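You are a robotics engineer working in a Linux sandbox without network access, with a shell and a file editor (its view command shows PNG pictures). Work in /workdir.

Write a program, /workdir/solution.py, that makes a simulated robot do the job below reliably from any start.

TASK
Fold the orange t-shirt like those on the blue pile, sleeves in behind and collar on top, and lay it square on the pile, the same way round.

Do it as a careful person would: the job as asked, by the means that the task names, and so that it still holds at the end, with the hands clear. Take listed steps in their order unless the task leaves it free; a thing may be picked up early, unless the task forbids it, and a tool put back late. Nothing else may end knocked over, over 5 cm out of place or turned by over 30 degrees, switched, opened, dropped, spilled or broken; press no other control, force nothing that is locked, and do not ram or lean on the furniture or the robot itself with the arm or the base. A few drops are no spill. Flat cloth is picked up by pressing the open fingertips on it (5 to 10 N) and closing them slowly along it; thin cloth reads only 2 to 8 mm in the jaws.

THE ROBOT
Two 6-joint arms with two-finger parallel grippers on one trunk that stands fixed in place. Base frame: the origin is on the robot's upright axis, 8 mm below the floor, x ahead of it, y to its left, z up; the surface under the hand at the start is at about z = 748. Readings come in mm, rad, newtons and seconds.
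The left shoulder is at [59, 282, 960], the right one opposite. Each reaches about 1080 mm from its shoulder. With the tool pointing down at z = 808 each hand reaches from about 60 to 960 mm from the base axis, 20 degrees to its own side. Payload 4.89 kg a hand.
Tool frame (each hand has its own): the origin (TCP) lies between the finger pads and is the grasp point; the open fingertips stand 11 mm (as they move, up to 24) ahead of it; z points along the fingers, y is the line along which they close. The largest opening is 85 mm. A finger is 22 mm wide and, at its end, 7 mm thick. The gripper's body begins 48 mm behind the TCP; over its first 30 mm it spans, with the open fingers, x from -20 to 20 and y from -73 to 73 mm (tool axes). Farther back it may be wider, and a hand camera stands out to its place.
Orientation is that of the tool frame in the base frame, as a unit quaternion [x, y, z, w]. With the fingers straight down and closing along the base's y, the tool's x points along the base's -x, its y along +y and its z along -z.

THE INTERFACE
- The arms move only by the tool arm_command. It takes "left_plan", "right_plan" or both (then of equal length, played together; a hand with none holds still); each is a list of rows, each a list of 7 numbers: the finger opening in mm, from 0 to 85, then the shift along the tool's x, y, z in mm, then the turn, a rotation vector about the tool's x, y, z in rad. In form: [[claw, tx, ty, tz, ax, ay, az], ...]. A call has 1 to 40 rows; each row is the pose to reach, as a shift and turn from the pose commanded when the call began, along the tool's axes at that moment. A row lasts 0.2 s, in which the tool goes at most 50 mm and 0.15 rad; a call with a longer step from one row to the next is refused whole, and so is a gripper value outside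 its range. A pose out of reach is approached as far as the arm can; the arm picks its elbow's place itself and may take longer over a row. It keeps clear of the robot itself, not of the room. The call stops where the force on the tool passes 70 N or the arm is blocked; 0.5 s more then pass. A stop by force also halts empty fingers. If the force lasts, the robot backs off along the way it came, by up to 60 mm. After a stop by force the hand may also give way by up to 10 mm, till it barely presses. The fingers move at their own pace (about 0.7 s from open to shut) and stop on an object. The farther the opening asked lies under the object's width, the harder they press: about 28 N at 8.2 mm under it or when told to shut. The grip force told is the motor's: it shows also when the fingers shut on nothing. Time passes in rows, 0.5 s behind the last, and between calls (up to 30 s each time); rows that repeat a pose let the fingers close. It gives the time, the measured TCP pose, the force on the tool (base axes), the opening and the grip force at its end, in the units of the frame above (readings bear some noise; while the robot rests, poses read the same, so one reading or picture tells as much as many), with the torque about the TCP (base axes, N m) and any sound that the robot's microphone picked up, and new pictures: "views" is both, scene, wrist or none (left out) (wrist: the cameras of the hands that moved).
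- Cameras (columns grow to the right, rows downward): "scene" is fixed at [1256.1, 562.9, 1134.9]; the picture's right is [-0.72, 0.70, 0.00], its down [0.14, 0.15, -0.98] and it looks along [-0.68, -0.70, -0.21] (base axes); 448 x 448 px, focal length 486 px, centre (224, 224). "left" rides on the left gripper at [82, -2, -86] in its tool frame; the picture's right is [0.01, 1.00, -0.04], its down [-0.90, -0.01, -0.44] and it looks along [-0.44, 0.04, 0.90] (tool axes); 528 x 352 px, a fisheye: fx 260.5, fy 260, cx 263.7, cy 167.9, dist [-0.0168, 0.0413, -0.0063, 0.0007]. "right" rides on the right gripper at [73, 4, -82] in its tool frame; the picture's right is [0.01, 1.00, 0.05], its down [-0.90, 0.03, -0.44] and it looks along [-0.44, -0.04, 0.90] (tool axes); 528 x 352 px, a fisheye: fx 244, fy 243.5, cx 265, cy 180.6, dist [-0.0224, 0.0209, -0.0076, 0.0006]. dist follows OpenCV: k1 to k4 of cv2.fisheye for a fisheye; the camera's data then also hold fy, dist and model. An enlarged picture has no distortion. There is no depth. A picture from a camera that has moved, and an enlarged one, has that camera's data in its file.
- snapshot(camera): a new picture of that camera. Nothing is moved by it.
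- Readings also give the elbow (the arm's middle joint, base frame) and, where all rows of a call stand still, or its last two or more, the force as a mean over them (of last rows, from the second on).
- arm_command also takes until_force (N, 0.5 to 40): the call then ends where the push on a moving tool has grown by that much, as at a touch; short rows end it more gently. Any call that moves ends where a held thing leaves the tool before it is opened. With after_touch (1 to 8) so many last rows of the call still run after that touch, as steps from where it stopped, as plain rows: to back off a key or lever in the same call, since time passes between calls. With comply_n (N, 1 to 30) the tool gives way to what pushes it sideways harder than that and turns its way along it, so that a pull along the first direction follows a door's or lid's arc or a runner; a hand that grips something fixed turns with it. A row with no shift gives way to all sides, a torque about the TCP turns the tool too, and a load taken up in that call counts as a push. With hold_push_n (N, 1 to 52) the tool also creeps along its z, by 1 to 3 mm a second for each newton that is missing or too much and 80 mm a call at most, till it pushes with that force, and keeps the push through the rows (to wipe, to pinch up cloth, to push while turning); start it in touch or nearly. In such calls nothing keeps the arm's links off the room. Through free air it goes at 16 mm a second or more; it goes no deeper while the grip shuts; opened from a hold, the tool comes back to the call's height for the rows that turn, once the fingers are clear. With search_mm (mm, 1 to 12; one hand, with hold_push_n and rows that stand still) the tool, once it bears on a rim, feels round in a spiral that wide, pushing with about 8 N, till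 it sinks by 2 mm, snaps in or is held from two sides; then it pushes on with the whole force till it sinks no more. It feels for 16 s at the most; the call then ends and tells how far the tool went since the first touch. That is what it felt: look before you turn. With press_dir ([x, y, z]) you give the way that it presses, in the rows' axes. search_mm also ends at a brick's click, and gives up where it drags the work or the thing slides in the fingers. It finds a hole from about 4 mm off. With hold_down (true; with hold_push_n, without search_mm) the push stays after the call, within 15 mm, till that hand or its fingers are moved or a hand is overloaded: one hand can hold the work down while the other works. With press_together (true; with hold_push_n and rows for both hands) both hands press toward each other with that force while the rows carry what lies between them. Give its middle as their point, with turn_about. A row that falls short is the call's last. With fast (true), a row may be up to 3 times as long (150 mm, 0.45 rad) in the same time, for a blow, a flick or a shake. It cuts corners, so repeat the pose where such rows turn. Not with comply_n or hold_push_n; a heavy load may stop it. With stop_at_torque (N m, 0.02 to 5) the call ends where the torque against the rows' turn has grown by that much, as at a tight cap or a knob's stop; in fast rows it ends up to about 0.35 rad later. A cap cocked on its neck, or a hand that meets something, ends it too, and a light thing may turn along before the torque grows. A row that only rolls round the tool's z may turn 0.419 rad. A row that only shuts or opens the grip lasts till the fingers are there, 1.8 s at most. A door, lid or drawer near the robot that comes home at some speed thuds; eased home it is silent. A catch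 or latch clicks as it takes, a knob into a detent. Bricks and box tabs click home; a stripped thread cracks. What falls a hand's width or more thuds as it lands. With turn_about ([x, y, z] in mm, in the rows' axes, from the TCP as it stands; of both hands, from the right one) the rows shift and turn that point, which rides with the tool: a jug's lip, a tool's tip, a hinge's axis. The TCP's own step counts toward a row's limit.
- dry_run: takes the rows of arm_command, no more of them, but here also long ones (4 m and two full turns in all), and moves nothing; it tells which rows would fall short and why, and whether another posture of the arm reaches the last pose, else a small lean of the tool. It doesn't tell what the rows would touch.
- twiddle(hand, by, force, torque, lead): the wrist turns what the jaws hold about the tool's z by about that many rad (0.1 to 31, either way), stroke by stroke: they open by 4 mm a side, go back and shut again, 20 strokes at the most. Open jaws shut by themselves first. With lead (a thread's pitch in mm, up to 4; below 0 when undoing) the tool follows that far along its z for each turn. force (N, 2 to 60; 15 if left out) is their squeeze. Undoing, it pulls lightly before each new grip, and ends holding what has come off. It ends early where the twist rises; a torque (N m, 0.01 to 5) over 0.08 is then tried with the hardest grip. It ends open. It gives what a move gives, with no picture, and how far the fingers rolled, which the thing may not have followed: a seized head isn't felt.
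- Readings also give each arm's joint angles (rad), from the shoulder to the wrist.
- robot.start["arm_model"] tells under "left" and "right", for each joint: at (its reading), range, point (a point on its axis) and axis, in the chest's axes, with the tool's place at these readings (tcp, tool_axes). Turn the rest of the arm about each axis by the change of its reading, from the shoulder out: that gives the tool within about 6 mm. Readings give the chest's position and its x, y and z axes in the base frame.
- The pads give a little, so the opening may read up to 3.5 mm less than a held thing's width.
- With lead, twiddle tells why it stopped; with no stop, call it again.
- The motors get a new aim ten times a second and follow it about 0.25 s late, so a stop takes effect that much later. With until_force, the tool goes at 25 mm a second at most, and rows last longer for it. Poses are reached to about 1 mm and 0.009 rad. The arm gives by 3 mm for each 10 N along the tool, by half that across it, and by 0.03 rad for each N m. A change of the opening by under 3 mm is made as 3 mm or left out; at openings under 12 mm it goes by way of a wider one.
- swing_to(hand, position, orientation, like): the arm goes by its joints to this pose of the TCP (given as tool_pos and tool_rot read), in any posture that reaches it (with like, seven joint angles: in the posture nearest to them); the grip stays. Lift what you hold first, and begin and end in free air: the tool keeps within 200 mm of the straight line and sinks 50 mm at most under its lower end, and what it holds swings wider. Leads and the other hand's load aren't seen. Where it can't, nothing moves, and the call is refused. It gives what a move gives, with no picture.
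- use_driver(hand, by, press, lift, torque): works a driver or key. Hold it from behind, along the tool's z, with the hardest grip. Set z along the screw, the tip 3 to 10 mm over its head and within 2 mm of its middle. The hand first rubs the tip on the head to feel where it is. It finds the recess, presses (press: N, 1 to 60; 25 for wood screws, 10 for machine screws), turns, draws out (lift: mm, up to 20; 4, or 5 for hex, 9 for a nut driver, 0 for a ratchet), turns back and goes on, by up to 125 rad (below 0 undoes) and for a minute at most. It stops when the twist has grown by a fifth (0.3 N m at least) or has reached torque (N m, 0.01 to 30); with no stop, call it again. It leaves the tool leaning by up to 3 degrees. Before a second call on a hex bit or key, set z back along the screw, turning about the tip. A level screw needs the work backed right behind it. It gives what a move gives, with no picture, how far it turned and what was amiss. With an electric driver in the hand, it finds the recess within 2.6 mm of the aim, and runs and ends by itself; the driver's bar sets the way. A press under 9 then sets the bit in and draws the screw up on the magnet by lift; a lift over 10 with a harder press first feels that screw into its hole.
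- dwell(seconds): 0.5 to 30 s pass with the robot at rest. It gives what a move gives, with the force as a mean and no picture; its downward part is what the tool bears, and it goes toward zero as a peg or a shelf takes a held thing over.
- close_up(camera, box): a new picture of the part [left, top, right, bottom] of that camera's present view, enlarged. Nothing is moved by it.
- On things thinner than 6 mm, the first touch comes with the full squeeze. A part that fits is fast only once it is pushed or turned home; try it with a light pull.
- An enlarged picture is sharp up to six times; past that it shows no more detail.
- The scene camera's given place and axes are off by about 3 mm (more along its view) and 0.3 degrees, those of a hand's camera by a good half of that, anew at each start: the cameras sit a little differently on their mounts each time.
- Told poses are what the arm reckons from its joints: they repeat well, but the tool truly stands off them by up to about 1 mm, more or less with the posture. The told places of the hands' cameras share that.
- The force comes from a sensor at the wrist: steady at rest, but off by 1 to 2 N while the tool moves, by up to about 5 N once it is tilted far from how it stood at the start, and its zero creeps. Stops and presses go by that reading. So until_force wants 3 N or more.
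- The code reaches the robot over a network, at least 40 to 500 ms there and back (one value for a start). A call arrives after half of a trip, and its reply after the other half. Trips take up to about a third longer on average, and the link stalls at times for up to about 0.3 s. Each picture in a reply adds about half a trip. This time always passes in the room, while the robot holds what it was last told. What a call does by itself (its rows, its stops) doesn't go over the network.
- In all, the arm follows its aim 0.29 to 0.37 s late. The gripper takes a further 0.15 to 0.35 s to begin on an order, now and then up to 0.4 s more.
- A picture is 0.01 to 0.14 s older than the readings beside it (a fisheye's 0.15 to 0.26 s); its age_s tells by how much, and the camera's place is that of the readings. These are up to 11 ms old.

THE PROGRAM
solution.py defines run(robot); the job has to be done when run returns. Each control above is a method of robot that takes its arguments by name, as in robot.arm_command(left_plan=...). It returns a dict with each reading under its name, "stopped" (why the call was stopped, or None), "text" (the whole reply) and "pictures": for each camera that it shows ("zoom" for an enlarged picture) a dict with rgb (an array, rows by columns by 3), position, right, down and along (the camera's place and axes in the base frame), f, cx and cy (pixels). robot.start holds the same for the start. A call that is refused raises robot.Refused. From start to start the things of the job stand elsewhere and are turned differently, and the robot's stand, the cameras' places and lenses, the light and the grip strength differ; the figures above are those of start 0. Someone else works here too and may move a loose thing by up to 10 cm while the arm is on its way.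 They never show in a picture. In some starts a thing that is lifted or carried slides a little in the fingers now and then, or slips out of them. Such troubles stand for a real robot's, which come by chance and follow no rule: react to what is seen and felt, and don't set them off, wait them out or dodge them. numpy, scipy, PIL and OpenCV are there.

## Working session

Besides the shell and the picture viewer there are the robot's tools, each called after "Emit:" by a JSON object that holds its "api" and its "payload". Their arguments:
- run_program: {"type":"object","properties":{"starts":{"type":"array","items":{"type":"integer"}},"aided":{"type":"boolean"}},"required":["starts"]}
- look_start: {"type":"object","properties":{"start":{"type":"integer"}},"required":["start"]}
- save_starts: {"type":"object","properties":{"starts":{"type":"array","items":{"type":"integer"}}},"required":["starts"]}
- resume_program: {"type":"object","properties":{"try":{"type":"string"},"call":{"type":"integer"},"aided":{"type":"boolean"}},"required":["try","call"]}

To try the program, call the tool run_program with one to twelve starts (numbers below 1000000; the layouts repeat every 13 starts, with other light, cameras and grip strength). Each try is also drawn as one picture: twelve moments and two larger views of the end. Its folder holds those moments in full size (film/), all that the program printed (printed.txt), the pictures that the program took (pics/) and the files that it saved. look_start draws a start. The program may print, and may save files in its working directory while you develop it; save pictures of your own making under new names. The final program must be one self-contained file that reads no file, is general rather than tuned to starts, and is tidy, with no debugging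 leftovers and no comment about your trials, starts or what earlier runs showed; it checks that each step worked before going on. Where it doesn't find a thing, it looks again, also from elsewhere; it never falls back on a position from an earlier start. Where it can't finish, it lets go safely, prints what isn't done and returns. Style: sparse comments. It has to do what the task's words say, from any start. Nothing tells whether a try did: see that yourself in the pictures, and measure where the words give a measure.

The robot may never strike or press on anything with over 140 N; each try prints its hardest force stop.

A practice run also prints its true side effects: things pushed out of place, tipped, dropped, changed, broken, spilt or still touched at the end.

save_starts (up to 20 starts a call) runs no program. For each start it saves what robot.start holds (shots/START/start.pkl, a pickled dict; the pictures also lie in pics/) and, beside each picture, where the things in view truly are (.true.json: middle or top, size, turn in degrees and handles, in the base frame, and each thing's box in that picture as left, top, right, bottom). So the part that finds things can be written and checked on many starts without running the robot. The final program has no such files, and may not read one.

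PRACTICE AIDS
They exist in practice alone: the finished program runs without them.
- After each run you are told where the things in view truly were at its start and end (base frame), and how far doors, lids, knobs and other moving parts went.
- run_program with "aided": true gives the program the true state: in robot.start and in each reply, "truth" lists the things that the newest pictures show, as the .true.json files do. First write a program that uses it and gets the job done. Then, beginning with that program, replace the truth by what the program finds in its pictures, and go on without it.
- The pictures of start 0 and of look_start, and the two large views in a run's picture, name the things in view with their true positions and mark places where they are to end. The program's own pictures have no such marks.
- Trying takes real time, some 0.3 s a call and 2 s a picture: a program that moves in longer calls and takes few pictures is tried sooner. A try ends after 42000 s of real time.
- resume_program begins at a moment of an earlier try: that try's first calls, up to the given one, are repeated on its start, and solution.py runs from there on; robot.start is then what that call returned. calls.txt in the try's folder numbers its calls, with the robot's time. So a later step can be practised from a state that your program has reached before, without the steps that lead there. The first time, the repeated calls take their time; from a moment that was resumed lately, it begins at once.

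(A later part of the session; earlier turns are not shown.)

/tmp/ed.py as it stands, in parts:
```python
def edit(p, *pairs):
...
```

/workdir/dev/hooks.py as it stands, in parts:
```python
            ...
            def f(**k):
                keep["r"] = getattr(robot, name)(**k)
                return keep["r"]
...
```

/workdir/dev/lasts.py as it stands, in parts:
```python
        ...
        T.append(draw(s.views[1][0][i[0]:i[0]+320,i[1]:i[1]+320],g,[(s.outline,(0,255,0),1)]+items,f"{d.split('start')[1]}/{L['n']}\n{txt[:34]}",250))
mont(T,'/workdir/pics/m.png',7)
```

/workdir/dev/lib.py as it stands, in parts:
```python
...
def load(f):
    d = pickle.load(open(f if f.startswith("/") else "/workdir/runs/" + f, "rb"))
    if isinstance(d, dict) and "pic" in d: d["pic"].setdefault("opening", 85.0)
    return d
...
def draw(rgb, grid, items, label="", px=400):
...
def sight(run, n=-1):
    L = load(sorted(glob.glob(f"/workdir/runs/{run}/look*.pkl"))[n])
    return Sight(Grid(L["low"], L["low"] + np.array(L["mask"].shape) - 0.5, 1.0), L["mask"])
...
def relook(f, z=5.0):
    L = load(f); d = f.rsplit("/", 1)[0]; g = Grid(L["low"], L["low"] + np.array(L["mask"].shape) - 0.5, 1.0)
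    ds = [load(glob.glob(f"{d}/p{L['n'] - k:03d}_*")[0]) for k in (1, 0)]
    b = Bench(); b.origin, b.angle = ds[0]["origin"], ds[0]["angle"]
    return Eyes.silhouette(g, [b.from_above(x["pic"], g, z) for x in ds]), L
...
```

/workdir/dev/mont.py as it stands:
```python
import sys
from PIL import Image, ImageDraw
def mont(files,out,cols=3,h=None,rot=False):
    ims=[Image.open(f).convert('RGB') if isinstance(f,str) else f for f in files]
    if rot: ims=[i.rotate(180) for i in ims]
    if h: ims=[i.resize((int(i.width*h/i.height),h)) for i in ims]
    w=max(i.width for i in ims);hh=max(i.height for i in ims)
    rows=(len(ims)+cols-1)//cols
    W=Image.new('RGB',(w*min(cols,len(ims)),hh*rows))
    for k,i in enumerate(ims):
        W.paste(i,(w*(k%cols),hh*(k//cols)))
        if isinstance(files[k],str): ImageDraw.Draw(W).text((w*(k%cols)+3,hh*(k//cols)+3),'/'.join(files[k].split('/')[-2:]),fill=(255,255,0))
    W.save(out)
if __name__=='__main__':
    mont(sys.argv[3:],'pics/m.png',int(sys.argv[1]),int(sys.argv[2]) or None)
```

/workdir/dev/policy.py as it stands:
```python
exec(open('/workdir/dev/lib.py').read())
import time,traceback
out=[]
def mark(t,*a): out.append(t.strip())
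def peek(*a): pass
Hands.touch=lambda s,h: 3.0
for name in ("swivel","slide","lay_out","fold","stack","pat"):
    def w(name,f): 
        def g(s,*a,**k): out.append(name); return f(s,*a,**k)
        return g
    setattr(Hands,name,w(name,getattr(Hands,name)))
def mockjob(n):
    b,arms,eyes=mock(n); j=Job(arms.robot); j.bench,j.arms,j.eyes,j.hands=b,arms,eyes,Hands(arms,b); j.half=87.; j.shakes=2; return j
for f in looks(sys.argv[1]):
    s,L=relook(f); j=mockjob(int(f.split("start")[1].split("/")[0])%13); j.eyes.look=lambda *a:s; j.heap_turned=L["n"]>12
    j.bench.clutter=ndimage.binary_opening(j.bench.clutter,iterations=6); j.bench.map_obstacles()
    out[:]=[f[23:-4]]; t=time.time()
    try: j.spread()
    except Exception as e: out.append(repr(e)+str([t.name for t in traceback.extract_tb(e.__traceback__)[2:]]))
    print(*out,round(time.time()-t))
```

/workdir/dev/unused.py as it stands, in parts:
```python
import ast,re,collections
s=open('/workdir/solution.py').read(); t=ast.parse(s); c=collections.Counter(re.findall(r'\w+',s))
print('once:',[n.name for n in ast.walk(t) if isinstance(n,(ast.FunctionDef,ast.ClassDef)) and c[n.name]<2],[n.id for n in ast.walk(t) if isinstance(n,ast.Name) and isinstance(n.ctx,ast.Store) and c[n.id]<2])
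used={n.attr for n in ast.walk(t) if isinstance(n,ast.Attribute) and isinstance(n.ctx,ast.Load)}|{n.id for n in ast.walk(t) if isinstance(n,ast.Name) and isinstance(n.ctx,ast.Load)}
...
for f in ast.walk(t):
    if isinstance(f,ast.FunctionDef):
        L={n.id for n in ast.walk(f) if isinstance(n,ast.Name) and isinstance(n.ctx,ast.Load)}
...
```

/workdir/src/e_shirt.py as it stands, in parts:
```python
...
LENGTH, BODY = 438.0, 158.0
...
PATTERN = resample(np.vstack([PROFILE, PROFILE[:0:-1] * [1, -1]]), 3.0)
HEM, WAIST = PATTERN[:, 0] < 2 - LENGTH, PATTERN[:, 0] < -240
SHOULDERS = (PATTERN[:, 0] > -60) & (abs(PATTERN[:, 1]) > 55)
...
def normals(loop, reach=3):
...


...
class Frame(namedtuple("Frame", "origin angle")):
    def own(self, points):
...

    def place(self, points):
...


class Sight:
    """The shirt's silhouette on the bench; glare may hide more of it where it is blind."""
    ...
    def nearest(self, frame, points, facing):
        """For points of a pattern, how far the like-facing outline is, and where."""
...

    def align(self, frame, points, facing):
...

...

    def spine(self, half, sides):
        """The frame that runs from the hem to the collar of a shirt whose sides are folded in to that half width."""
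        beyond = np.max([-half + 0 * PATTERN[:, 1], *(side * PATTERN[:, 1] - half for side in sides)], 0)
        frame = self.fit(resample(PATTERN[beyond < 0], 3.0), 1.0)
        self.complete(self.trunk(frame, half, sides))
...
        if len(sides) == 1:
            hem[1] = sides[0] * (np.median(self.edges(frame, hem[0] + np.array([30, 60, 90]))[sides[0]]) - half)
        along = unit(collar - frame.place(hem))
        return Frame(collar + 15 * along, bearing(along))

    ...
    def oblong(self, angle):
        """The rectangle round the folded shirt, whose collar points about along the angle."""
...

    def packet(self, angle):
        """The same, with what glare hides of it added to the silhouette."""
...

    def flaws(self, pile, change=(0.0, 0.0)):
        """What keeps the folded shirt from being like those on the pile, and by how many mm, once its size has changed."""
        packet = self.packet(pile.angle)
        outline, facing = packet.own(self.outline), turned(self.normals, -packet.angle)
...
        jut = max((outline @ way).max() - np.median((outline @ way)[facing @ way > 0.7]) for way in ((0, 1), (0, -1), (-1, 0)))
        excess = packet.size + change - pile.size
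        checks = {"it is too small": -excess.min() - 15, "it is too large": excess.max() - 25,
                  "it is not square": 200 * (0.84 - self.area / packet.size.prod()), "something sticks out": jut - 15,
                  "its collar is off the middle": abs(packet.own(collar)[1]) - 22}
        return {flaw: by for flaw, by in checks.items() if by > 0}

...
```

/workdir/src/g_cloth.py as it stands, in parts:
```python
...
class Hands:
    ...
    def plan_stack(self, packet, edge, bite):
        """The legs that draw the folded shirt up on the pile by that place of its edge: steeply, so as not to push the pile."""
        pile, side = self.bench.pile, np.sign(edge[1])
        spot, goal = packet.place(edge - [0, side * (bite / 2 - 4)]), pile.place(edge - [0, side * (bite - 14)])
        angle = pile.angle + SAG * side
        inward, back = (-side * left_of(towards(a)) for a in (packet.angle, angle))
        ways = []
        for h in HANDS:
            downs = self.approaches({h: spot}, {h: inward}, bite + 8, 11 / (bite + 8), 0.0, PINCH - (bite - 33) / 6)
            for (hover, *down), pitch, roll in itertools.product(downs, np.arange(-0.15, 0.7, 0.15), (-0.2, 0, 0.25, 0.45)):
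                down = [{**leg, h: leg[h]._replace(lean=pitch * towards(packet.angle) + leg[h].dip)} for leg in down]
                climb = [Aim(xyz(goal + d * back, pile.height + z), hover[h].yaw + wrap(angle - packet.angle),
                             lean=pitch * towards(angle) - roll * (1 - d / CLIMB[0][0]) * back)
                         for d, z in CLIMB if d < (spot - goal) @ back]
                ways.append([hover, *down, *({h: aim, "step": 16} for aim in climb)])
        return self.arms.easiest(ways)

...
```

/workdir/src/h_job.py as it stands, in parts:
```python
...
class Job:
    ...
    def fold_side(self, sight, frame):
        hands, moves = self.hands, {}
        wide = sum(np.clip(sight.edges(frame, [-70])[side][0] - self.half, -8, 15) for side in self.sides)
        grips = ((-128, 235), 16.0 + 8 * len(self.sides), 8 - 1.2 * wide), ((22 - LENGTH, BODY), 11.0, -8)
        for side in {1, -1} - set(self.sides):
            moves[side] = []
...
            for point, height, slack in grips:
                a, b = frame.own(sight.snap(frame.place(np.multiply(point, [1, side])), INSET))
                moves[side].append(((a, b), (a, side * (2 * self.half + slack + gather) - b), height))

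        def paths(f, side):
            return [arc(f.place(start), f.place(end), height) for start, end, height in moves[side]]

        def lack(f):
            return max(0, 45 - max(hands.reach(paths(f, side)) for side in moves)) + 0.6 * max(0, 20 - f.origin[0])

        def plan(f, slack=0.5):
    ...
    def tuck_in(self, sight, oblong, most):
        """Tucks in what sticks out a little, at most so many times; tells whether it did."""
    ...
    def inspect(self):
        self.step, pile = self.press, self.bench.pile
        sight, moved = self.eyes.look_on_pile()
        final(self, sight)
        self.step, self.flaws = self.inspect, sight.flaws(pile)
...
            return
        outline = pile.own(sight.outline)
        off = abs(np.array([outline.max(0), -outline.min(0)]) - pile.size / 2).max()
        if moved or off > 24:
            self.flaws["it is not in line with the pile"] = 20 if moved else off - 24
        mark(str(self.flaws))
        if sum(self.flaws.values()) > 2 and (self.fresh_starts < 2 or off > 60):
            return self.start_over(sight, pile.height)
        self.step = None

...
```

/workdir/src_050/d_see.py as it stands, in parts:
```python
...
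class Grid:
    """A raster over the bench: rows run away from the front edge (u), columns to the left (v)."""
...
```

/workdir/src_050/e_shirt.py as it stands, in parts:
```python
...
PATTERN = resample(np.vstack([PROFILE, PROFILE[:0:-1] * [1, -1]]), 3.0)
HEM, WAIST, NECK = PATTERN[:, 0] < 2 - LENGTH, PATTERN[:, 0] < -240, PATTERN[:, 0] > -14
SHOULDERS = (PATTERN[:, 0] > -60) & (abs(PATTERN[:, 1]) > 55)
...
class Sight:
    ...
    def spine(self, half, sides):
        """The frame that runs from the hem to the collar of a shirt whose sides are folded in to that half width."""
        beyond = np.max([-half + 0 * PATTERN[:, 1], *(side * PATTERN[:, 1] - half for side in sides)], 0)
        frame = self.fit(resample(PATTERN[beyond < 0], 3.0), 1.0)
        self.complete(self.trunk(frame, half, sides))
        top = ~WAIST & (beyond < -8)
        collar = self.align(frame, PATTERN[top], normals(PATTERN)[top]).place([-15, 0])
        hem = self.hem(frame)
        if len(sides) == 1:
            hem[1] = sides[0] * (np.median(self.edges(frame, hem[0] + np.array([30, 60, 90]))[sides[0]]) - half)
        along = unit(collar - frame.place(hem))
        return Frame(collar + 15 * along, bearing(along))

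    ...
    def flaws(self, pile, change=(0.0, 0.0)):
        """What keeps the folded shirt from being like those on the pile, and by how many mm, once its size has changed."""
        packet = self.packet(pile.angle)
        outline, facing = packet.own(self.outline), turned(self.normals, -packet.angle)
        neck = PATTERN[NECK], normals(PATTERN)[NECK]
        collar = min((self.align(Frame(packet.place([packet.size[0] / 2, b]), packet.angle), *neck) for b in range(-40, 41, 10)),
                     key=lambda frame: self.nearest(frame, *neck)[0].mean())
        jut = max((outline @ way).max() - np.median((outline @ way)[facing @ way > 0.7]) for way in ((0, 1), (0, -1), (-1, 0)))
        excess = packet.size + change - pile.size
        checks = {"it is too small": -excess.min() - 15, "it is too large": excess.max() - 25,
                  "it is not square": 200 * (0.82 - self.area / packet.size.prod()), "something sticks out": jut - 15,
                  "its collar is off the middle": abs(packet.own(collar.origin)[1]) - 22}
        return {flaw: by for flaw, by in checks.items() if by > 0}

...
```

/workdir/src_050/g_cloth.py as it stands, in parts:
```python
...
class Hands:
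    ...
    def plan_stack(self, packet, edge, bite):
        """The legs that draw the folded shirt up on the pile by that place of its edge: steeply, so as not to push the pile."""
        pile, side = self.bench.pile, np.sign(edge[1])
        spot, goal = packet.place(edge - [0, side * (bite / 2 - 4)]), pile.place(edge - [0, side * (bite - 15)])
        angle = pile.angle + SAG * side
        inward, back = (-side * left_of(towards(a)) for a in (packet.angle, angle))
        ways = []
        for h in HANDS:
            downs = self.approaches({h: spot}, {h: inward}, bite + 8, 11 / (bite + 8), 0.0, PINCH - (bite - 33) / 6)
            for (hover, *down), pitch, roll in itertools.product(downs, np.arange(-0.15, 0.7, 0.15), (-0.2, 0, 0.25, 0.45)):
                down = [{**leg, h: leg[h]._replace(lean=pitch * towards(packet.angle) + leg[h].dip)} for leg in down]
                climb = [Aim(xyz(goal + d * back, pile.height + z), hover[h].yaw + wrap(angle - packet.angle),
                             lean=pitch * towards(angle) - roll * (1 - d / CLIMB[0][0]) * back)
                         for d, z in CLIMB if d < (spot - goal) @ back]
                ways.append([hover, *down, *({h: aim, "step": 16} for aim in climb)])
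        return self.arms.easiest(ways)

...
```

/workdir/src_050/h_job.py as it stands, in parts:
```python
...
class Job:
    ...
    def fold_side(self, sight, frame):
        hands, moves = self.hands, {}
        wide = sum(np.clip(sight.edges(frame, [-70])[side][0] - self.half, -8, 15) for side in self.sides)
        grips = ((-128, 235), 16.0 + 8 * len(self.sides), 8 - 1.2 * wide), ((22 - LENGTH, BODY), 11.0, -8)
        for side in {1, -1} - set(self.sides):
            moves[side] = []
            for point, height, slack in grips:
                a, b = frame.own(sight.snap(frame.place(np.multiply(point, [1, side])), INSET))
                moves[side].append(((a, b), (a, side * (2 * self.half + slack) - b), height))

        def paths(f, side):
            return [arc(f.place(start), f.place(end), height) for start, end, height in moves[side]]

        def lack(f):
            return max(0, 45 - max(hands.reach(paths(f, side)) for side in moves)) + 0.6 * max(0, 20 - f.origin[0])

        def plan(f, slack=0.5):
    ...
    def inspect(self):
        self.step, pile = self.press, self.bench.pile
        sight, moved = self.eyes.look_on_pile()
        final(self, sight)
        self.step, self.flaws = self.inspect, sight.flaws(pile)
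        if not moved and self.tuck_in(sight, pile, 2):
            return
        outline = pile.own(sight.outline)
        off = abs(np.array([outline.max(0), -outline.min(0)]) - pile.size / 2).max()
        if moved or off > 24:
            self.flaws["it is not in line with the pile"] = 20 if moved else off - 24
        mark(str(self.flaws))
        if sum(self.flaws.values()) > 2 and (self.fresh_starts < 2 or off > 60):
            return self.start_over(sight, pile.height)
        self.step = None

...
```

```bash
cd /workdir/dev; python3 - <<'E'
from ed import edit
edit('e_shirt.py',
('HEM, WAIST, NECK = PATTERN[:, 0] < 2 - LENGTH, PATTERN[:, 0] < -240, PATTERN[:, 0] > -14','HEM, WAIST = PATTERN[:, 0] < 2 - LENGTH, PATTERN[:, 0] < -240'),
('''    def spine(self, half, sides):''','''    def collar(self, frame, width):
        """The middle of the collar's edge, found by fitting that much of the shirt's top near the frame."""
        top = ~WAIST & (abs(PATTERN[:, 1]) < width / 2)
        edge = PATTERN[top], normals(PATTERN)[top]
        fits = [self.align(Frame(frame.place([0, b]), frame.angle), *edge) for b in range(-30, 31, 10)]
        return min(fits, key=lambda fit: np.minimum(self.nearest(fit, *edge)[0], 15).mean()).place([-15, 0])

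    def spine(self, half, sides):'''),
('''        top = ~WAIST & (beyond < -8)
        collar = self.align(frame, PATTERN[top], normals(PATTERN)[top]).place([-15, 0])
        hem = self.hem(frame)
''','''        collar, hem = self.collar(frame, 220), self.hem(frame)
'''),
(('        neck = PATTERN[NECK]','        jut = max('),'''        collar = self.collar(Frame(packet.place([packet.size[0] / 2, 0]), packet.angle), 150)
'''),
('packet.own(collar.origin)[1]','packet.own(collar)[1]'),
('200 * (0.82 -','200 * (0.84 -'))
edit('g_cloth.py',('(bite - 15)','(bite - 14)'))
edit('h_job.py',
('''        if not moved and self.tuck_in(sight, pile, 2):
''','''        guide = sight.oblong(pile.angle)._replace(height=pile.height) if self.tucks else pile  # a tuck may shift the pile
        if not moved and self.tuck_in(sight, guide, 2):
'''),
('''            moves[side] = []
''','''            moves[side] = []
            gather = 5 * side * np.sign(frame.own(self.bench.pile.middle)[1])  # carrying narrows the side toward the pile
'''),
('(2 * self.half + slack)','(2 * self.half + slack + gather)'))
E
cd ..; sed -i 's/^def load(f):/NECK = PATTERN[:, 0] > -14\ndef load(f):/' dev/lib.py; python3 dev/spines.py '041*,043*,049*,050*'; python3 dev/piles.py '050*' | cut -c1-170 | awk '!s[$1]++ || /\{.+\}/'; python3 dev/tuckreach.py | tr '\n' ';'
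```

```text
47
mean [[1.9, 0.8, 3.4, 0.6], [-1.3, -3.0, -1.2, -1.7], [-0.2, -0.6, 0.3, -0.5]]
std [[4.9, 7.2, 5.6, 5.3], [8.2, 12.0, 10.2, 9.8], [3.7, 4.8, 3.8, 3.7]]
max [[15.0, 24.0, 19.0, 13.0], [37.0, 54.0, 50.0, 56.0], [10.0, 19.0, 10.0, 10.0]]
1001 56 pile [218, 183] size [228, 188] far/left [10, 3] near/right [0, 4] turn -2 {}
180 44 pile [217, 182] size [219, 214] far/left [3, 27] near/right [2, 4] turn 2 {'it is too large': 7, 'its collar is off the middle': 5}
180 45 pile [217, 182] size [218, 214] far/left [2, 28] near/right [2, 4] turn 3 {'it is too large': 7, 'its collar is off the middle': 5}
180 47 pile [217, 182] size [220, 212] far/left [6, 11] near/right [1, 18] turn 3 {'it is too large': 5, 'its collar is off the middle': 4}
180 48 pile [217, 182] size [220, 212] far/left [6, 11] near/right [1, 18] turn 3 {'it is too large': 4, 'its collar is off the middle': 4}
184 48 pile [218, 182] size [219, 198] far/left [0, 11] near/right [2, 5] turn 1 {}
185 48 pile [218, 183] size [223, 192] far/left [5, -1] near/right [0, 11] turn -1 {}
186 53 pile [218, 183] size [224, 217] far/left [3, 17] near/right [3, 17] turn -1 {'it is too large': 9, 'its collar is off the middle': 2}
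186 54 pile [218, 183] size [224, 217] far/left [3, 17] near/right [3, 17] turn -1 {'it is too large': 9, 'its collar is off the middle': 4}
187 44 pile [220, 185] size [218, 198] far/left [-4, 4] near/right [2, 9] turn 0 {}
188 44 pile [217, 183] size [209, 197] far/left [-6, 2] near/right [-2, 11] turn -1 {}
189 48 pile [218, 184] size [228, 189] far/left [9, -3] near/right [1, 7] turn 0 {}
190 48 pile [219, 184] size [220, 184] far/left [5, -1] near/right [-2, 1] turn 1 {}
191 57 pile [219, 180] size [228, 189] far/left [0, 11] near/right [11, 2] turn 3 {'its collar is off the middle': 2}
191 58 pile [219, 180] size [227, 189] far/left [0, 11] near/right [11, 3] turn 3 {'its collar is off the middle': 2}
194 56 pile [220, 185] size [220, 198] far/left [-8, 8] near/right [8, 7] turn 4 {}
196 44 pile [219, 183] size [220, 202] far/left [6, 8] near/right [-2, 11] turn -2 {}
0 tuck pat pat inspect 231 3;1 tuck pat pat inspect 233 4;2 tuck pat pat inspect 236 3;3 tuck pat pat inspect 246 3;4 tuck pat pat inspect 253 3;5 tuck pat pat inspect 234 4;6 tuck pat pat inspect 247 4;7 tuck pat pat inspect 246 3;8 tuck pat pat inspect 228 3;9 tuck pat pat inspect 274 4;10 tuck pat pat inspect 249 3;11 tuck pat pat inspect 207 3;12 tuck pat pat inspect 211 4;
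```

```bash
cd /workdir; N="range(13)" timeout 560 python3 dev/ideal.py | cut -c1-160; cat dev/flaws.py
```

```text
0 50.0 2h[ -3. 140.]-5 side 2h[ -3. -35.]-5 side pat 1h[ 47. -37.]-5 half 288 pat 1h[-174.   26.]-5 stack [ 0. -0.][0.  0.2] pat 17
1 18.0 side 2h[ 25. -82.]0 side pat half 273 pat 1h[-189.  -37.]0 stack [ 0.1 -0.3][0.1 0.1] pat 15
2 54.0 side side pat half 213 pat stack [ 0.3 -0. ][0.3 0.2] pat 8
3 36.0 side 2h[ 25. 186.]-0 side pat half 168 pat stack [ 0. -0.][ 0. -0.] pat 10
4 48.0 side 2h[  25. -127.]0 side pat half 198 pat 1h[-133.  -88.]9 stack [ 0. -0.][ 0. -0.] pat 14
5 -30.0 side 2h[25. 45.]0 side pat half 168 pat stack [ 0. -0.][ 0. -0.] pat 10
6 12.0 side 2h[ 1. 61.]5 side pat 2h[36. 96.]5 half 168 pat stack [ 0. -0.][ 0. -0.] pat 11
7 -4.0 side 2h[ 25. 171.]0 side pat half 168 pat stack [ 0. -0.][ 0. -0.] pat 9
8 58.0 side 2h[ 25. 233.]0 side pat half 168 pat stack [ 0. -0.][ 0. -0.] pat 9
9 44.0 side 2h[  25. -131.]0 side pat half 213 pat 1h[-132.  -49.]-0 stack [-0.  -0.2][0. 0.] pat 14
10 72.0 side 2h[-14. -78.]9 side pat 1h[ 36. -71.]9 half 228 pat 1h[-155.  -47.]4 stack [ 0. -0.][ 0. -0.] pat 15
11 50.0 side side pat half 168 pat stack [ 0. -0.][0.  0.2] pat 8
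12 -14.0 2h[-3. 76.]-5 side 2h[ -3. -74.]-5 side pat 1h[ 47. -76.]-5 half 273 pat 1h[-180.  -28.]-5 stack [ 0. -0.][0.  0.2] pat 15
exec(open('/workdir/dev/lib.py').read())
import os
def measure(s,pile):
    pk=s.oblong(pile.angle); p=pk.own(s.outline); n=turned(s.normals,-pk.angle)
    stick=[(p@w).max()-np.median((p@w)[n@w>0.8]) for w in np.array([(0,1),(0,-1),(-1,0)])]
    top=(PATTERN[:,0]>-14)
    best=min((s.align(Frame(pk.place([pk.size[0]/2,b]),pk.angle),PATTERN[top],normals(PATTERN)[top]) for b in range(-40,41,10)),key=lambda f:s.nearest(f,PATTERN[top],normals(PATTERN)[top])[0].mean())
    return pk,f"sz{(pk.size-pile.size).round().astype(int)} st{np.round(stick).astype(int)} fill{s.area/pk.size.prod():.2f} col{pk.own(best.origin)[1]:.0f} n{s.neckline(best):.2f}"
for d in sorted(glob.glob('/workdir/runs/'+sys.argv[1])):
    if not os.path.exists(d+'/final.png'): continue
    run=d.split('/')[-1]; b,arms=setup(run)
    s,LL=relook(sorted(glob.glob(d+'/look*.pkl'))[-1],12.0); pk,t1=measure(s,b.pile)
    tr=f"T{pk.own(LL['truth'][4,:2])[1]:.0f}" if LL['truth'] is not None else ''
    x=load(sorted(glob.glob(d+'/p*.pkl'))[-3]); g=Grid(b.pile.middle-260,b.pile.middle+260,1.0)
    s2=Eyes.silhouette(g,[b.from_above(x['pic'],g,b.pile.height+15)]); pk2,t2=measure(s2,b.pile)
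    o=[t for t in x['truth'] if t['name'].startswith('orange')]
    print(run[9:],t1,tr,'|',t2,f"T{pk2.own(b.local(np.array(o[0]['neck']))[:2])[1]:.0f}" if o else '')
```

```bash
cd /workdir; cat > dev/x.py <<'E'
exec(open('/workdir/dev/lib.py').read())
from multiprocessing import Pool
cv2.setNumThreads(1)
def S(L): return Sight(Grid(L['low'],L['low']+np.array(L['mask'].shape)-0.5,1.0),L['mask'])
def one(d):
    fs=sorted(glob.glob(d+'/look*.pkl')); M=lambda f:(load(f.replace('look','mark')) if glob.glob(f.replace('look','mark')) else ([],''))
    hs=[f for f in fs if 'half' in M(f)[1]]
    if not hs: return None
    ss=[f for f in fs if 'side' in M(f)[1] and f<hs[0]][-2:]
    fr=S(load(ss[0])).spine(91.,[]); sides=[int(np.sign(fr.own(M(ss[0])[0][-1][0][:,:2])[0,1]))]
    L=load(ss[1]); s=S(L); fr=s.spine(91.,sides); t=L['truth'][4,:2]; e=fr.own(t)[1]
    if abs(e)>11:
        s2,_=relook(ss[1],8.0)
        return abs(e),draw(s2.views[0][0],s.grid,[(s.outline,(0,255,0),1),(t,(0,0,255),6),(fr.place([(a,b*91) for a in range(0,-440,-12) for b in (-1,0,1)]),(255,0,0),2)],f"{ss[1][14:-4]} {e:.0f}",400)
R=sorted([x for x in Pool(2).map(one,[d for p in sys.argv[1].split(',') for d in sorted(glob.glob('/workdir/runs/'+p))]) if x],key=lambda x:-x[0])
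print([round(r[0]) for r in R]); mont([r[1] for r in R[:4]],'/workdir/pics/m.png',4)
E
python3 dev/x.py '041*,043*,049*,050*'
```

```text
[37, 25, 13, 13, 12]
```

View /workdir/pics/m.png

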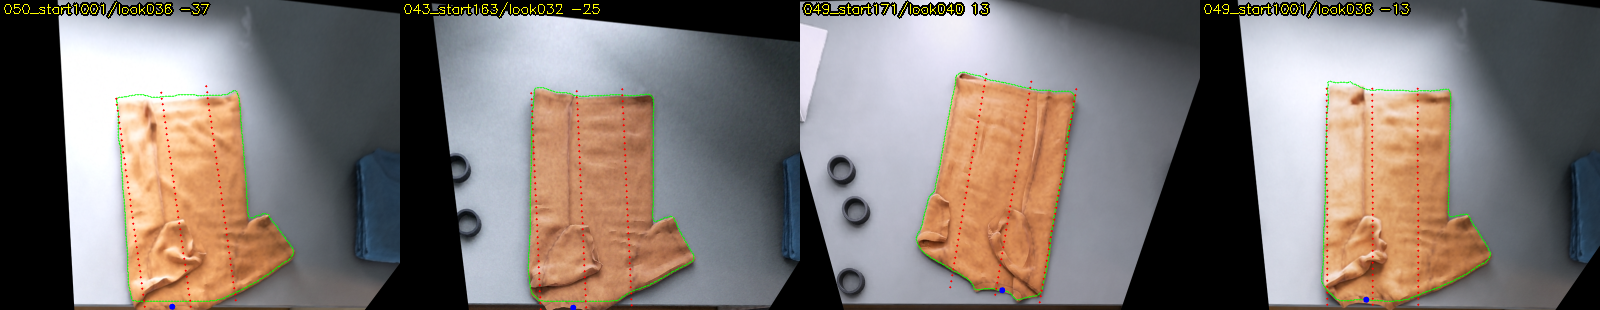

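```bash
cd /workdir/dev; python3 - <<'E'
from ed import edit
edit('e_shirt.py',('''        collar, hem = self.collar(frame, 220), self.hem(frame)
''','''        collar = frame.place([-15, 0]) if self.cut.sum() > 22 else self.collar(frame, 220)
        hem = self.hem(frame)
'''))
E
cd ..; python3 dev/spines.py '041*,043*,049*,050*'; N="[0,1,9]" python3 dev/ideal.py | cut -c1-160; ./fin.sh; python3 dev/unused.py; awk 'length>130' solution.py | wc -l; grep -n 'mark\|peek\|dbg\|final(' solution.py
```

```text
47
mean [[1.6, 0.8, 3.4, 0.6], [0.9, 0.9, 0.1, -1.3], [-0.1, -0.6, 0.3, -0.5]]
std [[4.6, 7.3, 5.8, 5.4], [4.6, 8.0, 6.4, 6.8], [3.7, 4.7, 3.7, 3.7]]
max [[15.0, 24.0, 21.0, 13.0], [13.0, 31.0, 33.0, 27.0], [10.0, 18.0, 10.0, 10.0]]
0 50.0 2h[ -3. 140.]-5 side 2h[ -3. -35.]-5 side pat 1h[ 47. -37.]-5 half 288 pat 1h[-174.   26.]-5 stack [ 0. -0.][0.  0.2] pat 15
1 18.0 side 2h[ 25. -82.]0 side pat half 273 pat 1h[-189.  -37.]0 stack [ 0.1 -0.3][0.1 0.1] pat 12
9 44.0 side 2h[  25. -131.]0 side pat half 213 pat 1h[-132.  -49.]-0 stack [-0.  -0.2][0. 0.] pat 12
1661 solution.py
once: [] []
unused defs: ['run'] set()
0
```

```bash
cd /workdir; rm -rf src_051; cp -r src src_051; cp solution.py final_051.py.txt
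```

```text
(no output)
```

Emit:
{"api": "run_program", "payload": {"starts": [2002,2003,2004,2005,2006,2007,2008,2009,2010,2011,2012,2013]}}

```text
start 2002: the program ran to its end; ended at 452 s after 166 calls; force stops 0; side effects: none; picture: runs/051_start2002/film.png
truly, at the start (base frame, mm): orange t-shirt middle [906.0, -282.0, 774.0], its own corners (two of the hem, then the upper outer ends) [[920.0, -295.0, 749.0], [911.0, -229.0, 749.0], [904.0, -187.0, 753.0], [938.0, -375.0, 749.0]], the middle of its top edge [950.0, -176.0, 749.0], 24% lying open; shade ring middle [767.0, 145.0, 757.0], turned 34.0 degrees; folded blue t-shirt middle [751.0, -605.0, 779.0], turned -101.0 degrees
truly, at the end (base frame, mm): orange t-shirt middle [738.0, -609.0, 801.0], its own corners (two of the hem, then the upper outer ends) [[814.0, -618.0, 800.0], [803.0, -658.0, 799.0], [779.0, -584.0, 799.0], [740.0, -647.0, 802.0]], the middle of its top edge [857.0, -628.0, 792.0], 28% lying open
Done: the folded shirt lies square on the pile.

start 2003: the program ran to its end; ended at 473 s after 175 calls; force stops 0; side effects: none; picture: runs/051_start2003/film.png
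truly, at the start (base frame, mm): orange t-shirt middle [824.0, -247.0, 760.0], its own corners (two of the hem, then the upper outer ends) [[830.0, -265.0, 736.0], [852.0, -202.0, 736.0], [864.0, -162.0, 740.0], [811.0, -345.0, 736.0]], the middle of its top edge [910.0, -172.0, 736.0], 24% lying open; folded blue t-shirt middle [591.0, -539.0, 766.0], turned -130.0 degrees; folded blue t-shirt middle [594.0, -552.0, 745.0], turned -133.0 degrees
truly, at the end (base frame, mm): orange t-shirt middle [585.0, -538.0, 789.0], its own corners (two of the hem, then the upper outer ends) [[649.0, -569.0, 786.0], [622.0, -602.0, 791.0], [543.0, -590.0, 785.0], [654.0, -516.0, 785.0]], the middle of its top edge [656.0, -615.0, 778.0], 28% lying open; folded blue t-shirt middle [591.0, -539.0, 766.0], turned -130.0 degrees; folded blue t-shirt middle [594.0, -552.0, 745.0], turned -133.0 degrees
Done: the folded shirt lies square on the pile.

start 2004: the program ran to its end; ended at 448 s after 165 calls; force stops 0; side effects: none; picture: runs/051_start2004/film.png
truly, at the start (base frame, mm): orange t-shirt middle [771.0, 229.0, 768.0], its own corners (two of the hem, then the upper outer ends) [[789.0, 233.0, 744.0], [730.0, 263.0, 744.0], [692.0, 282.0, 748.0], [866.0, 203.0, 743.0]], the middle of its top edge [708.0, 326.0, 744.0], 24% lying open; shade ring middle [449.0, 487.0, 751.0], turned 21.0 degrees; shade ring middle [575.0, 554.0, 751.0], turned 86.0 degrees; enamel shade middle [468.0, 665.0, 756.0], turned 78.0 degrees; shade ring middle [629.0, 621.0, 751.0], turned 16.0 degrees
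truly, at the end (base frame, mm): orange t-shirt middle [944.0, -54.0, 796.0], its own corners (two of the hem, then the upper outer ends) [[1009.0, -2.0, 795.0], [1012.0, -42.0, 794.0], [969.0, -31.0, 791.0], [909.0, 29.0, 788.0]], the middle of its top edge [1045.0, -1.0, 789.0], 27% lying open; shade ring middle [449.0, 487.0, 751.0], turned 21.0 degrees; shade ring middle [575.0, 554.0, 751.0], turned 86.0 degrees; enamel shade middle [468.0, 665.0, 756.0], turned 78.0 degrees; shade ring middle [629.0, 621.0, 751.0], turned 16.0 degrees
Done: the folded shirt lies square on the pile.

start 2005: the program ran to its end; ended at 413 s after 154 calls; force stops 0; side effects: none; picture: runs/051_start2005/film.png
truly, at the start (base frame, mm): orange t-shirt middle [759.0, 43.0, 773.0], its own corners (two of the hem, then the upper outer ends) [[778.0, 43.0, 748.0], [728.0, 87.0, 748.0], [695.0, 114.0, 752.0], [845.0, -5.0, 748.0]], the middle of its top edge [722.0, 152.0, 748.0], 24% lying open; shade ring middle [565.0, 413.0, 756.0], turned 20.0 degrees; shade ring middle [687.0, 388.0, 756.0], turned -22.0 degrees; folded blue t-shirt middle [845.0, -293.0, 778.0], turned -78.0 degrees; folded blue t-shirt middle [857.0, -299.0, 757.0], turned -81.0 degrees; enamel shade middle [648.0, 552.0, 760.0], turned 16.0 degrees; shade ring middle [801.0, 478.0, 756.0], turned -45.0 degrees
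truly, at the end (base frame, mm): orange t-shirt middle [832.0, -302.0, 800.0], its own corners (two of the hem, then the upper outer ends) [[900.0, -263.0, 799.0], [912.0, -326.0, 797.0], [860.0, -253.0, 801.0], [883.0, -345.0, 803.0]], the middle of its top edge [948.0, -281.0, 792.0], 29% lying open; shade ring middle [565.0, 413.0, 756.0], turned 20.0 degrees; enamel shade middle [648.0, 552.0, 760.0], turned 16.0 degrees; shade ring middle [687.0, 388.0, 756.0], turned -22.0 degrees
Done: the folded shirt lies square on the pile.

start 2006: the program ran to its end; ended at 482 s after 172 calls; force stops 0; side effects: none; picture: runs/051_start2006/film.png
truly, at the start (base frame, mm): orange t-shirt middle [850.0, -173.0, 771.0], its own corners (two of the hem, then the upper outer ends) [[869.0, -177.0, 747.0], [829.0, -124.0, 747.0], [803.0, -90.0, 751.0], [924.0, -239.0, 746.0]], the middle of its top edge [838.0, -58.0, 747.0], 24% lying open; shade ring middle [703.0, 231.0, 754.0], turned 40.0 degrees; folded blue t-shirt middle [742.0, -498.0, 777.0], turned -95.0 degrees; folded blue t-shirt middle [752.0, -506.0, 755.0], turned -97.0 degrees; shade ring middle [776.0, 199.0, 754.0], turned -41.0 degrees; enamel shade middle [780.0, 346.0, 758.0], turned 40.0 degrees; shade ring middle [888.0, 196.0, 754.0], turned -14.0 degrees
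truly, at the end (base frame, mm): orange t-shirt middle [730.0, -496.0, 799.0], its own corners (two of the hem, then the upper outer ends) [[817.0, -478.0, 797.0], [801.0, -527.0, 795.0], [777.0, -475.0, 797.0], [729.0, -406.0, 795.0]], the middle of its top edge [845.0, -506.0, 793.0], 28% lying open
Done: the folded shirt lies square on the pile.

start 2007: the program ran to its end; ended at 422 s after 154 calls; force stops 0; side effects: none; picture: runs/051_start2007/film.png
truly, at the start (base frame, mm): orange t-shirt middle [846.0, -219.0, 767.0], its own corners (two of the hem, then the upper outer ends) [[856.0, -235.0, 742.0], [865.0, -169.0, 743.0], [870.0, -127.0, 747.0], [853.0, -317.0, 742.0]], the middle of its top edge [917.0, -128.0, 743.0], 24% lying open; shade ring middle [749.0, 100.0, 750.0], turned -4.0 degrees; folded blue t-shirt middle [679.0, -598.0, 772.0], turned -103.0 degrees; folded blue t-shirt middle [688.0, -608.0, 751.0], turned -106.0 degrees; enamel shade middle [822.0, 249.0, 754.0], turned -7.0 degrees; shade ring middle [892.0, 147.0, 750.0], turned -66.0 degrees
truly, at the end (base frame, mm): orange t-shirt middle [671.0, -603.0, 795.0], its own corners (two of the hem, then the upper outer ends) [[761.0, -584.0, 790.0], [730.0, -654.0, 792.0], [715.0, -606.0, 787.0], [693.0, -650.0, 796.0]], the middle of its top edge [781.0, -636.0, 789.0], 29% lying open; folded blue t-shirt middle [679.0, -598.0, 772.0], turned -103.0 degrees
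Done: the folded shirt lies square on the pile.

start 2008: the program ran to its end; ended at 552 s after 181 calls; force stops 0; side effects: none; picture: runs/051_start2008/film.png
truly, at the start (base frame, mm): orange t-shirt middle [749.0, 13.0, 767.0], its own corners (two of the hem, then the upper outer ends) [[763.0, 0.0, 743.0], [752.0, 66.0, 743.0], [744.0, 107.0, 747.0], [785.0, -79.0, 742.0]], the middle of its top edge [789.0, 120.0, 743.0], 24% lying open; shade ring middle [788.0, 353.0, 750.0], turned 18.0 degrees; shade ring middle [713.0, 406.0, 750.0], turned 23.0 degrees; shade ring middle [863.0, 375.0, 750.0], turned 17.0 degrees; folded blue t-shirt middle [714.0, -375.0, 773.0], turned -98.0 degrees; enamel shade middle [790.0, 490.0, 755.0], turned -9.0 degrees; folded blue t-shirt middle [724.0, -384.0, 751.0], turned -100.0 degrees
truly, at the end (base frame, mm): orange t-shirt middle [699.0, -378.0, 793.0], its own corners (two of the hem, then the upper outer ends) [[806.0, -352.0, 789.0], [765.0, -436.0, 792.0], [744.0, -349.0, 793.0], [688.0, -287.0, 746.0]], the middle of its top edge [813.0, -405.0, 785.0], 30% lying open; folded blue t-shirt middle [711.0, -385.0, 773.0], turned -99.0 degrees
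Not quite done: the folded shirt lies on the pile, but it is too large.

start 2009: the program ran to its end; ended at 482 s after 163 calls; force stops 0; side effects: none; picture: runs/051_start2009/film.png
truly, at the start (base frame, mm): orange t-shirt middle [786.0, 75.0, 775.0], its own corners (two of the hem, then the upper outer ends) [[804.0, 70.0, 750.0], [767.0, 125.0, 750.0], [742.0, 159.0, 754.0], [857.0, 6.0, 750.0]], the middle of its top edge [778.0, 190.0, 750.0], 24% lying open; shade ring middle [641.0, 442.0, 758.0], turned -38.0 degrees; shade ring middle [721.0, 385.0, 758.0], turned 4.0 degrees; folded blue t-shirt middle [834.0, -314.0, 780.0], turned -82.0 degrees; folded blue t-shirt middle [845.0, -321.0, 759.0], turned -85.0 degrees; shade ring middle [827.0, 419.0, 758.0], turned 1.0 degrees; enamel shade middle [697.0, 543.0, 762.0], turned 50.0 degrees
truly, at the end (base frame, mm): orange t-shirt middle [825.0, -324.0, 803.0], its own corners (two of the hem, then the upper outer ends) [[897.0, -305.0, 801.0], [899.0, -344.0, 803.0], [874.0, -295.0, 801.0], [867.0, -360.0, 805.0]], the middle of its top edge [929.0, -318.0, 792.0], 27% lying open; shade ring middle [641.0, 442.0, 758.0], turned -38.0 degrees; enamel shade middle [697.0, 543.0, 762.0], turned 50.0 degrees
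Done: the folded shirt lies square on the pile.

start 2010: the program ran to its end; ended at 419 s after 154 calls; force stops 0; side effects: none; picture: runs/051_start2010/film.png
truly, at the start (base frame, mm): orange t-shirt middle [782.0, -23.0, 759.0], its own corners (two of the hem, then the upper outer ends) [[798.0, -33.0, 734.0], [774.0, 30.0, 735.0], [758.0, 69.0, 739.0], [835.0, -106.0, 734.0]], the middle of its top edge [800.0, 90.0, 735.0], 24% lying open; shade ring middle [622.0, 357.0, 742.0], turned 18.0 degrees; shade ring middle [708.0, 350.0, 742.0], turned -30.0 degrees; shade ring middle [804.0, 399.0, 742.0], turned -23.0 degrees; enamel shade middle [617.0, 502.0, 746.0], turned 47.0 degrees
truly, at the end (base frame, mm): orange t-shirt middle [857.0, -333.0, 787.0], its own corners (two of the hem, then the upper outer ends) [[932.0, -296.0, 786.0], [938.0, -341.0, 781.0], [869.0, -406.0, 784.0], [875.0, -290.0, 799.0]], the middle of its top edge [960.0, -331.0, 776.0], 28% lying open; enamel shade middle [617.0, 502.0, 746.0], turned 47.0 degrees; shade ring middle [622.0, 357.0, 742.0], turned 18.0 degrees
Done: the folded shirt lies square on the pile.

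start 2011: the program ran to its end; ended at 549 s after 196 calls; force stops 0; side effects: none; picture: runs/051_start2011/film.png
truly, at the start (base frame, mm): orange t-shirt middle [767.0, 367.0, 761.0], its own corners (two of the hem, then the upper outer ends) [[786.0, 367.0, 736.0], [734.0, 408.0, 736.0], [700.0, 434.0, 740.0], [856.0, 323.0, 736.0]], the middle of its top edge [725.0, 474.0, 736.0], 24% lying open; shade ring middle [439.0, 594.0, 744.0], turned -26.0 degrees; shade ring middle [506.0, 643.0, 744.0], turned 59.0 degrees; shade ring middle [564.0, 694.0, 744.0], turned 1.0 degrees; enamel shade middle [376.0, 749.0, 748.0], turned 24.0 degrees
truly, at the end (base frame, mm): orange t-shirt middle [885.0, 39.0, 790.0], its own corners (two of the hem, then the upper outer ends) [[945.0, 121.0, 786.0], [956.0, 53.0, 784.0], [893.0, 105.0, 797.0], [840.0, 100.0, 785.0]], the middle of its top edge [984.0, 105.0, 781.0], 27% lying open; shade ring middle [439.0, 594.0, 744.0], turned -26.0 degrees; shade ring middle [506.0, 643.0, 744.0], turned 59.0 degrees; shade ring middle [564.0, 694.0, 744.0], turned 1.0 degrees; enamel shade middle [376.0, 749.0, 748.0], turned 24.0 degrees
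Done: the folded shirt lies square on the pile.

start 2012: the program ran to its end; ended at 513 s after 182 calls; force stops 0; side effects: none; picture: runs/051_start2012/film.png
truly, at the start (base frame, mm): orange t-shirt middle [835.0, -235.0, 774.0], its own corners (two of the hem, then the upper outer ends) [[853.0, -242.0, 750.0], [819.0, -184.0, 750.0], [797.0, -148.0, 754.0], [902.0, -308.0, 749.0]], the middle of its top edge [834.0, -120.0, 750.0], 24% lying open; shade ring middle [776.0, 228.0, 757.0], turned -3.0 degrees; folded blue t-shirt middle [763.0, -537.0, 780.0], turned -100.0 degrees; folded blue t-shirt middle [772.0, -547.0, 758.0], turned -103.0 degrees; shade ring middle [865.0, 158.0, 757.0], turned -7.0 degrees; enamel shade middle [858.0, 334.0, 762.0], turned -4.0 degrees
truly, at the end (base frame, mm): orange t-shirt middle [747.0, -534.0, 803.0], its own corners (two of the hem, then the upper outer ends) [[830.0, -508.0, 809.0], [813.0, -575.0, 803.0], [788.0, -502.0, 806.0], [748.0, -438.0, 782.0]], the middle of its top edge [851.0, -561.0, 794.0], 28% lying open
Done: the folded shirt lies square on the pile.

start 2013: the program ran to its end; ended at 422 s after 151 calls; force stops 0; side effects: none; picture: runs/051_start2013/film.png
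truly, at the start (base frame, mm): orange t-shirt middle [828.0, -228.0, 756.0], its own corners (two of the hem, then the upper outer ends) [[847.0, -231.0, 731.0], [801.0, -182.0, 732.0], [772.0, -152.0, 736.0], [909.0, -286.0, 731.0]], the middle of its top edge [802.0, -116.0, 732.0], 24% lying open; shade ring middle [672.0, 166.0, 739.0], turned 30.0 degrees; shade ring middle [749.0, 166.0, 739.0], turned 0.0 degrees; enamel shade middle [738.0, 314.0, 743.0], turned -4.0 degrees; folded blue t-shirt middle [739.0, -555.0, 761.0], turned -92.0 degrees; shade ring middle [878.0, 218.0, 739.0], turned -39.0 degrees; folded blue t-shirt middle [750.0, -563.0, 740.0], turned -95.0 degrees; enamel shade middle [695.0, 473.0, 743.0], turned -17.0 degrees
truly, at the end (base frame, mm): orange t-shirt middle [729.0, -559.0, 783.0], its own corners (two of the hem, then the upper outer ends) [[810.0, -547.0, 786.0], [796.0, -601.0, 785.0], [773.0, -580.0, 778.0], [748.0, -458.0, 745.0]], the middle of its top edge [827.0, -576.0, 773.0], 27% lying open; enamel shade middle [695.0, 473.0, 743.0], turned -17.0 degrees
Done: the folded shirt lies square on the pile.
```

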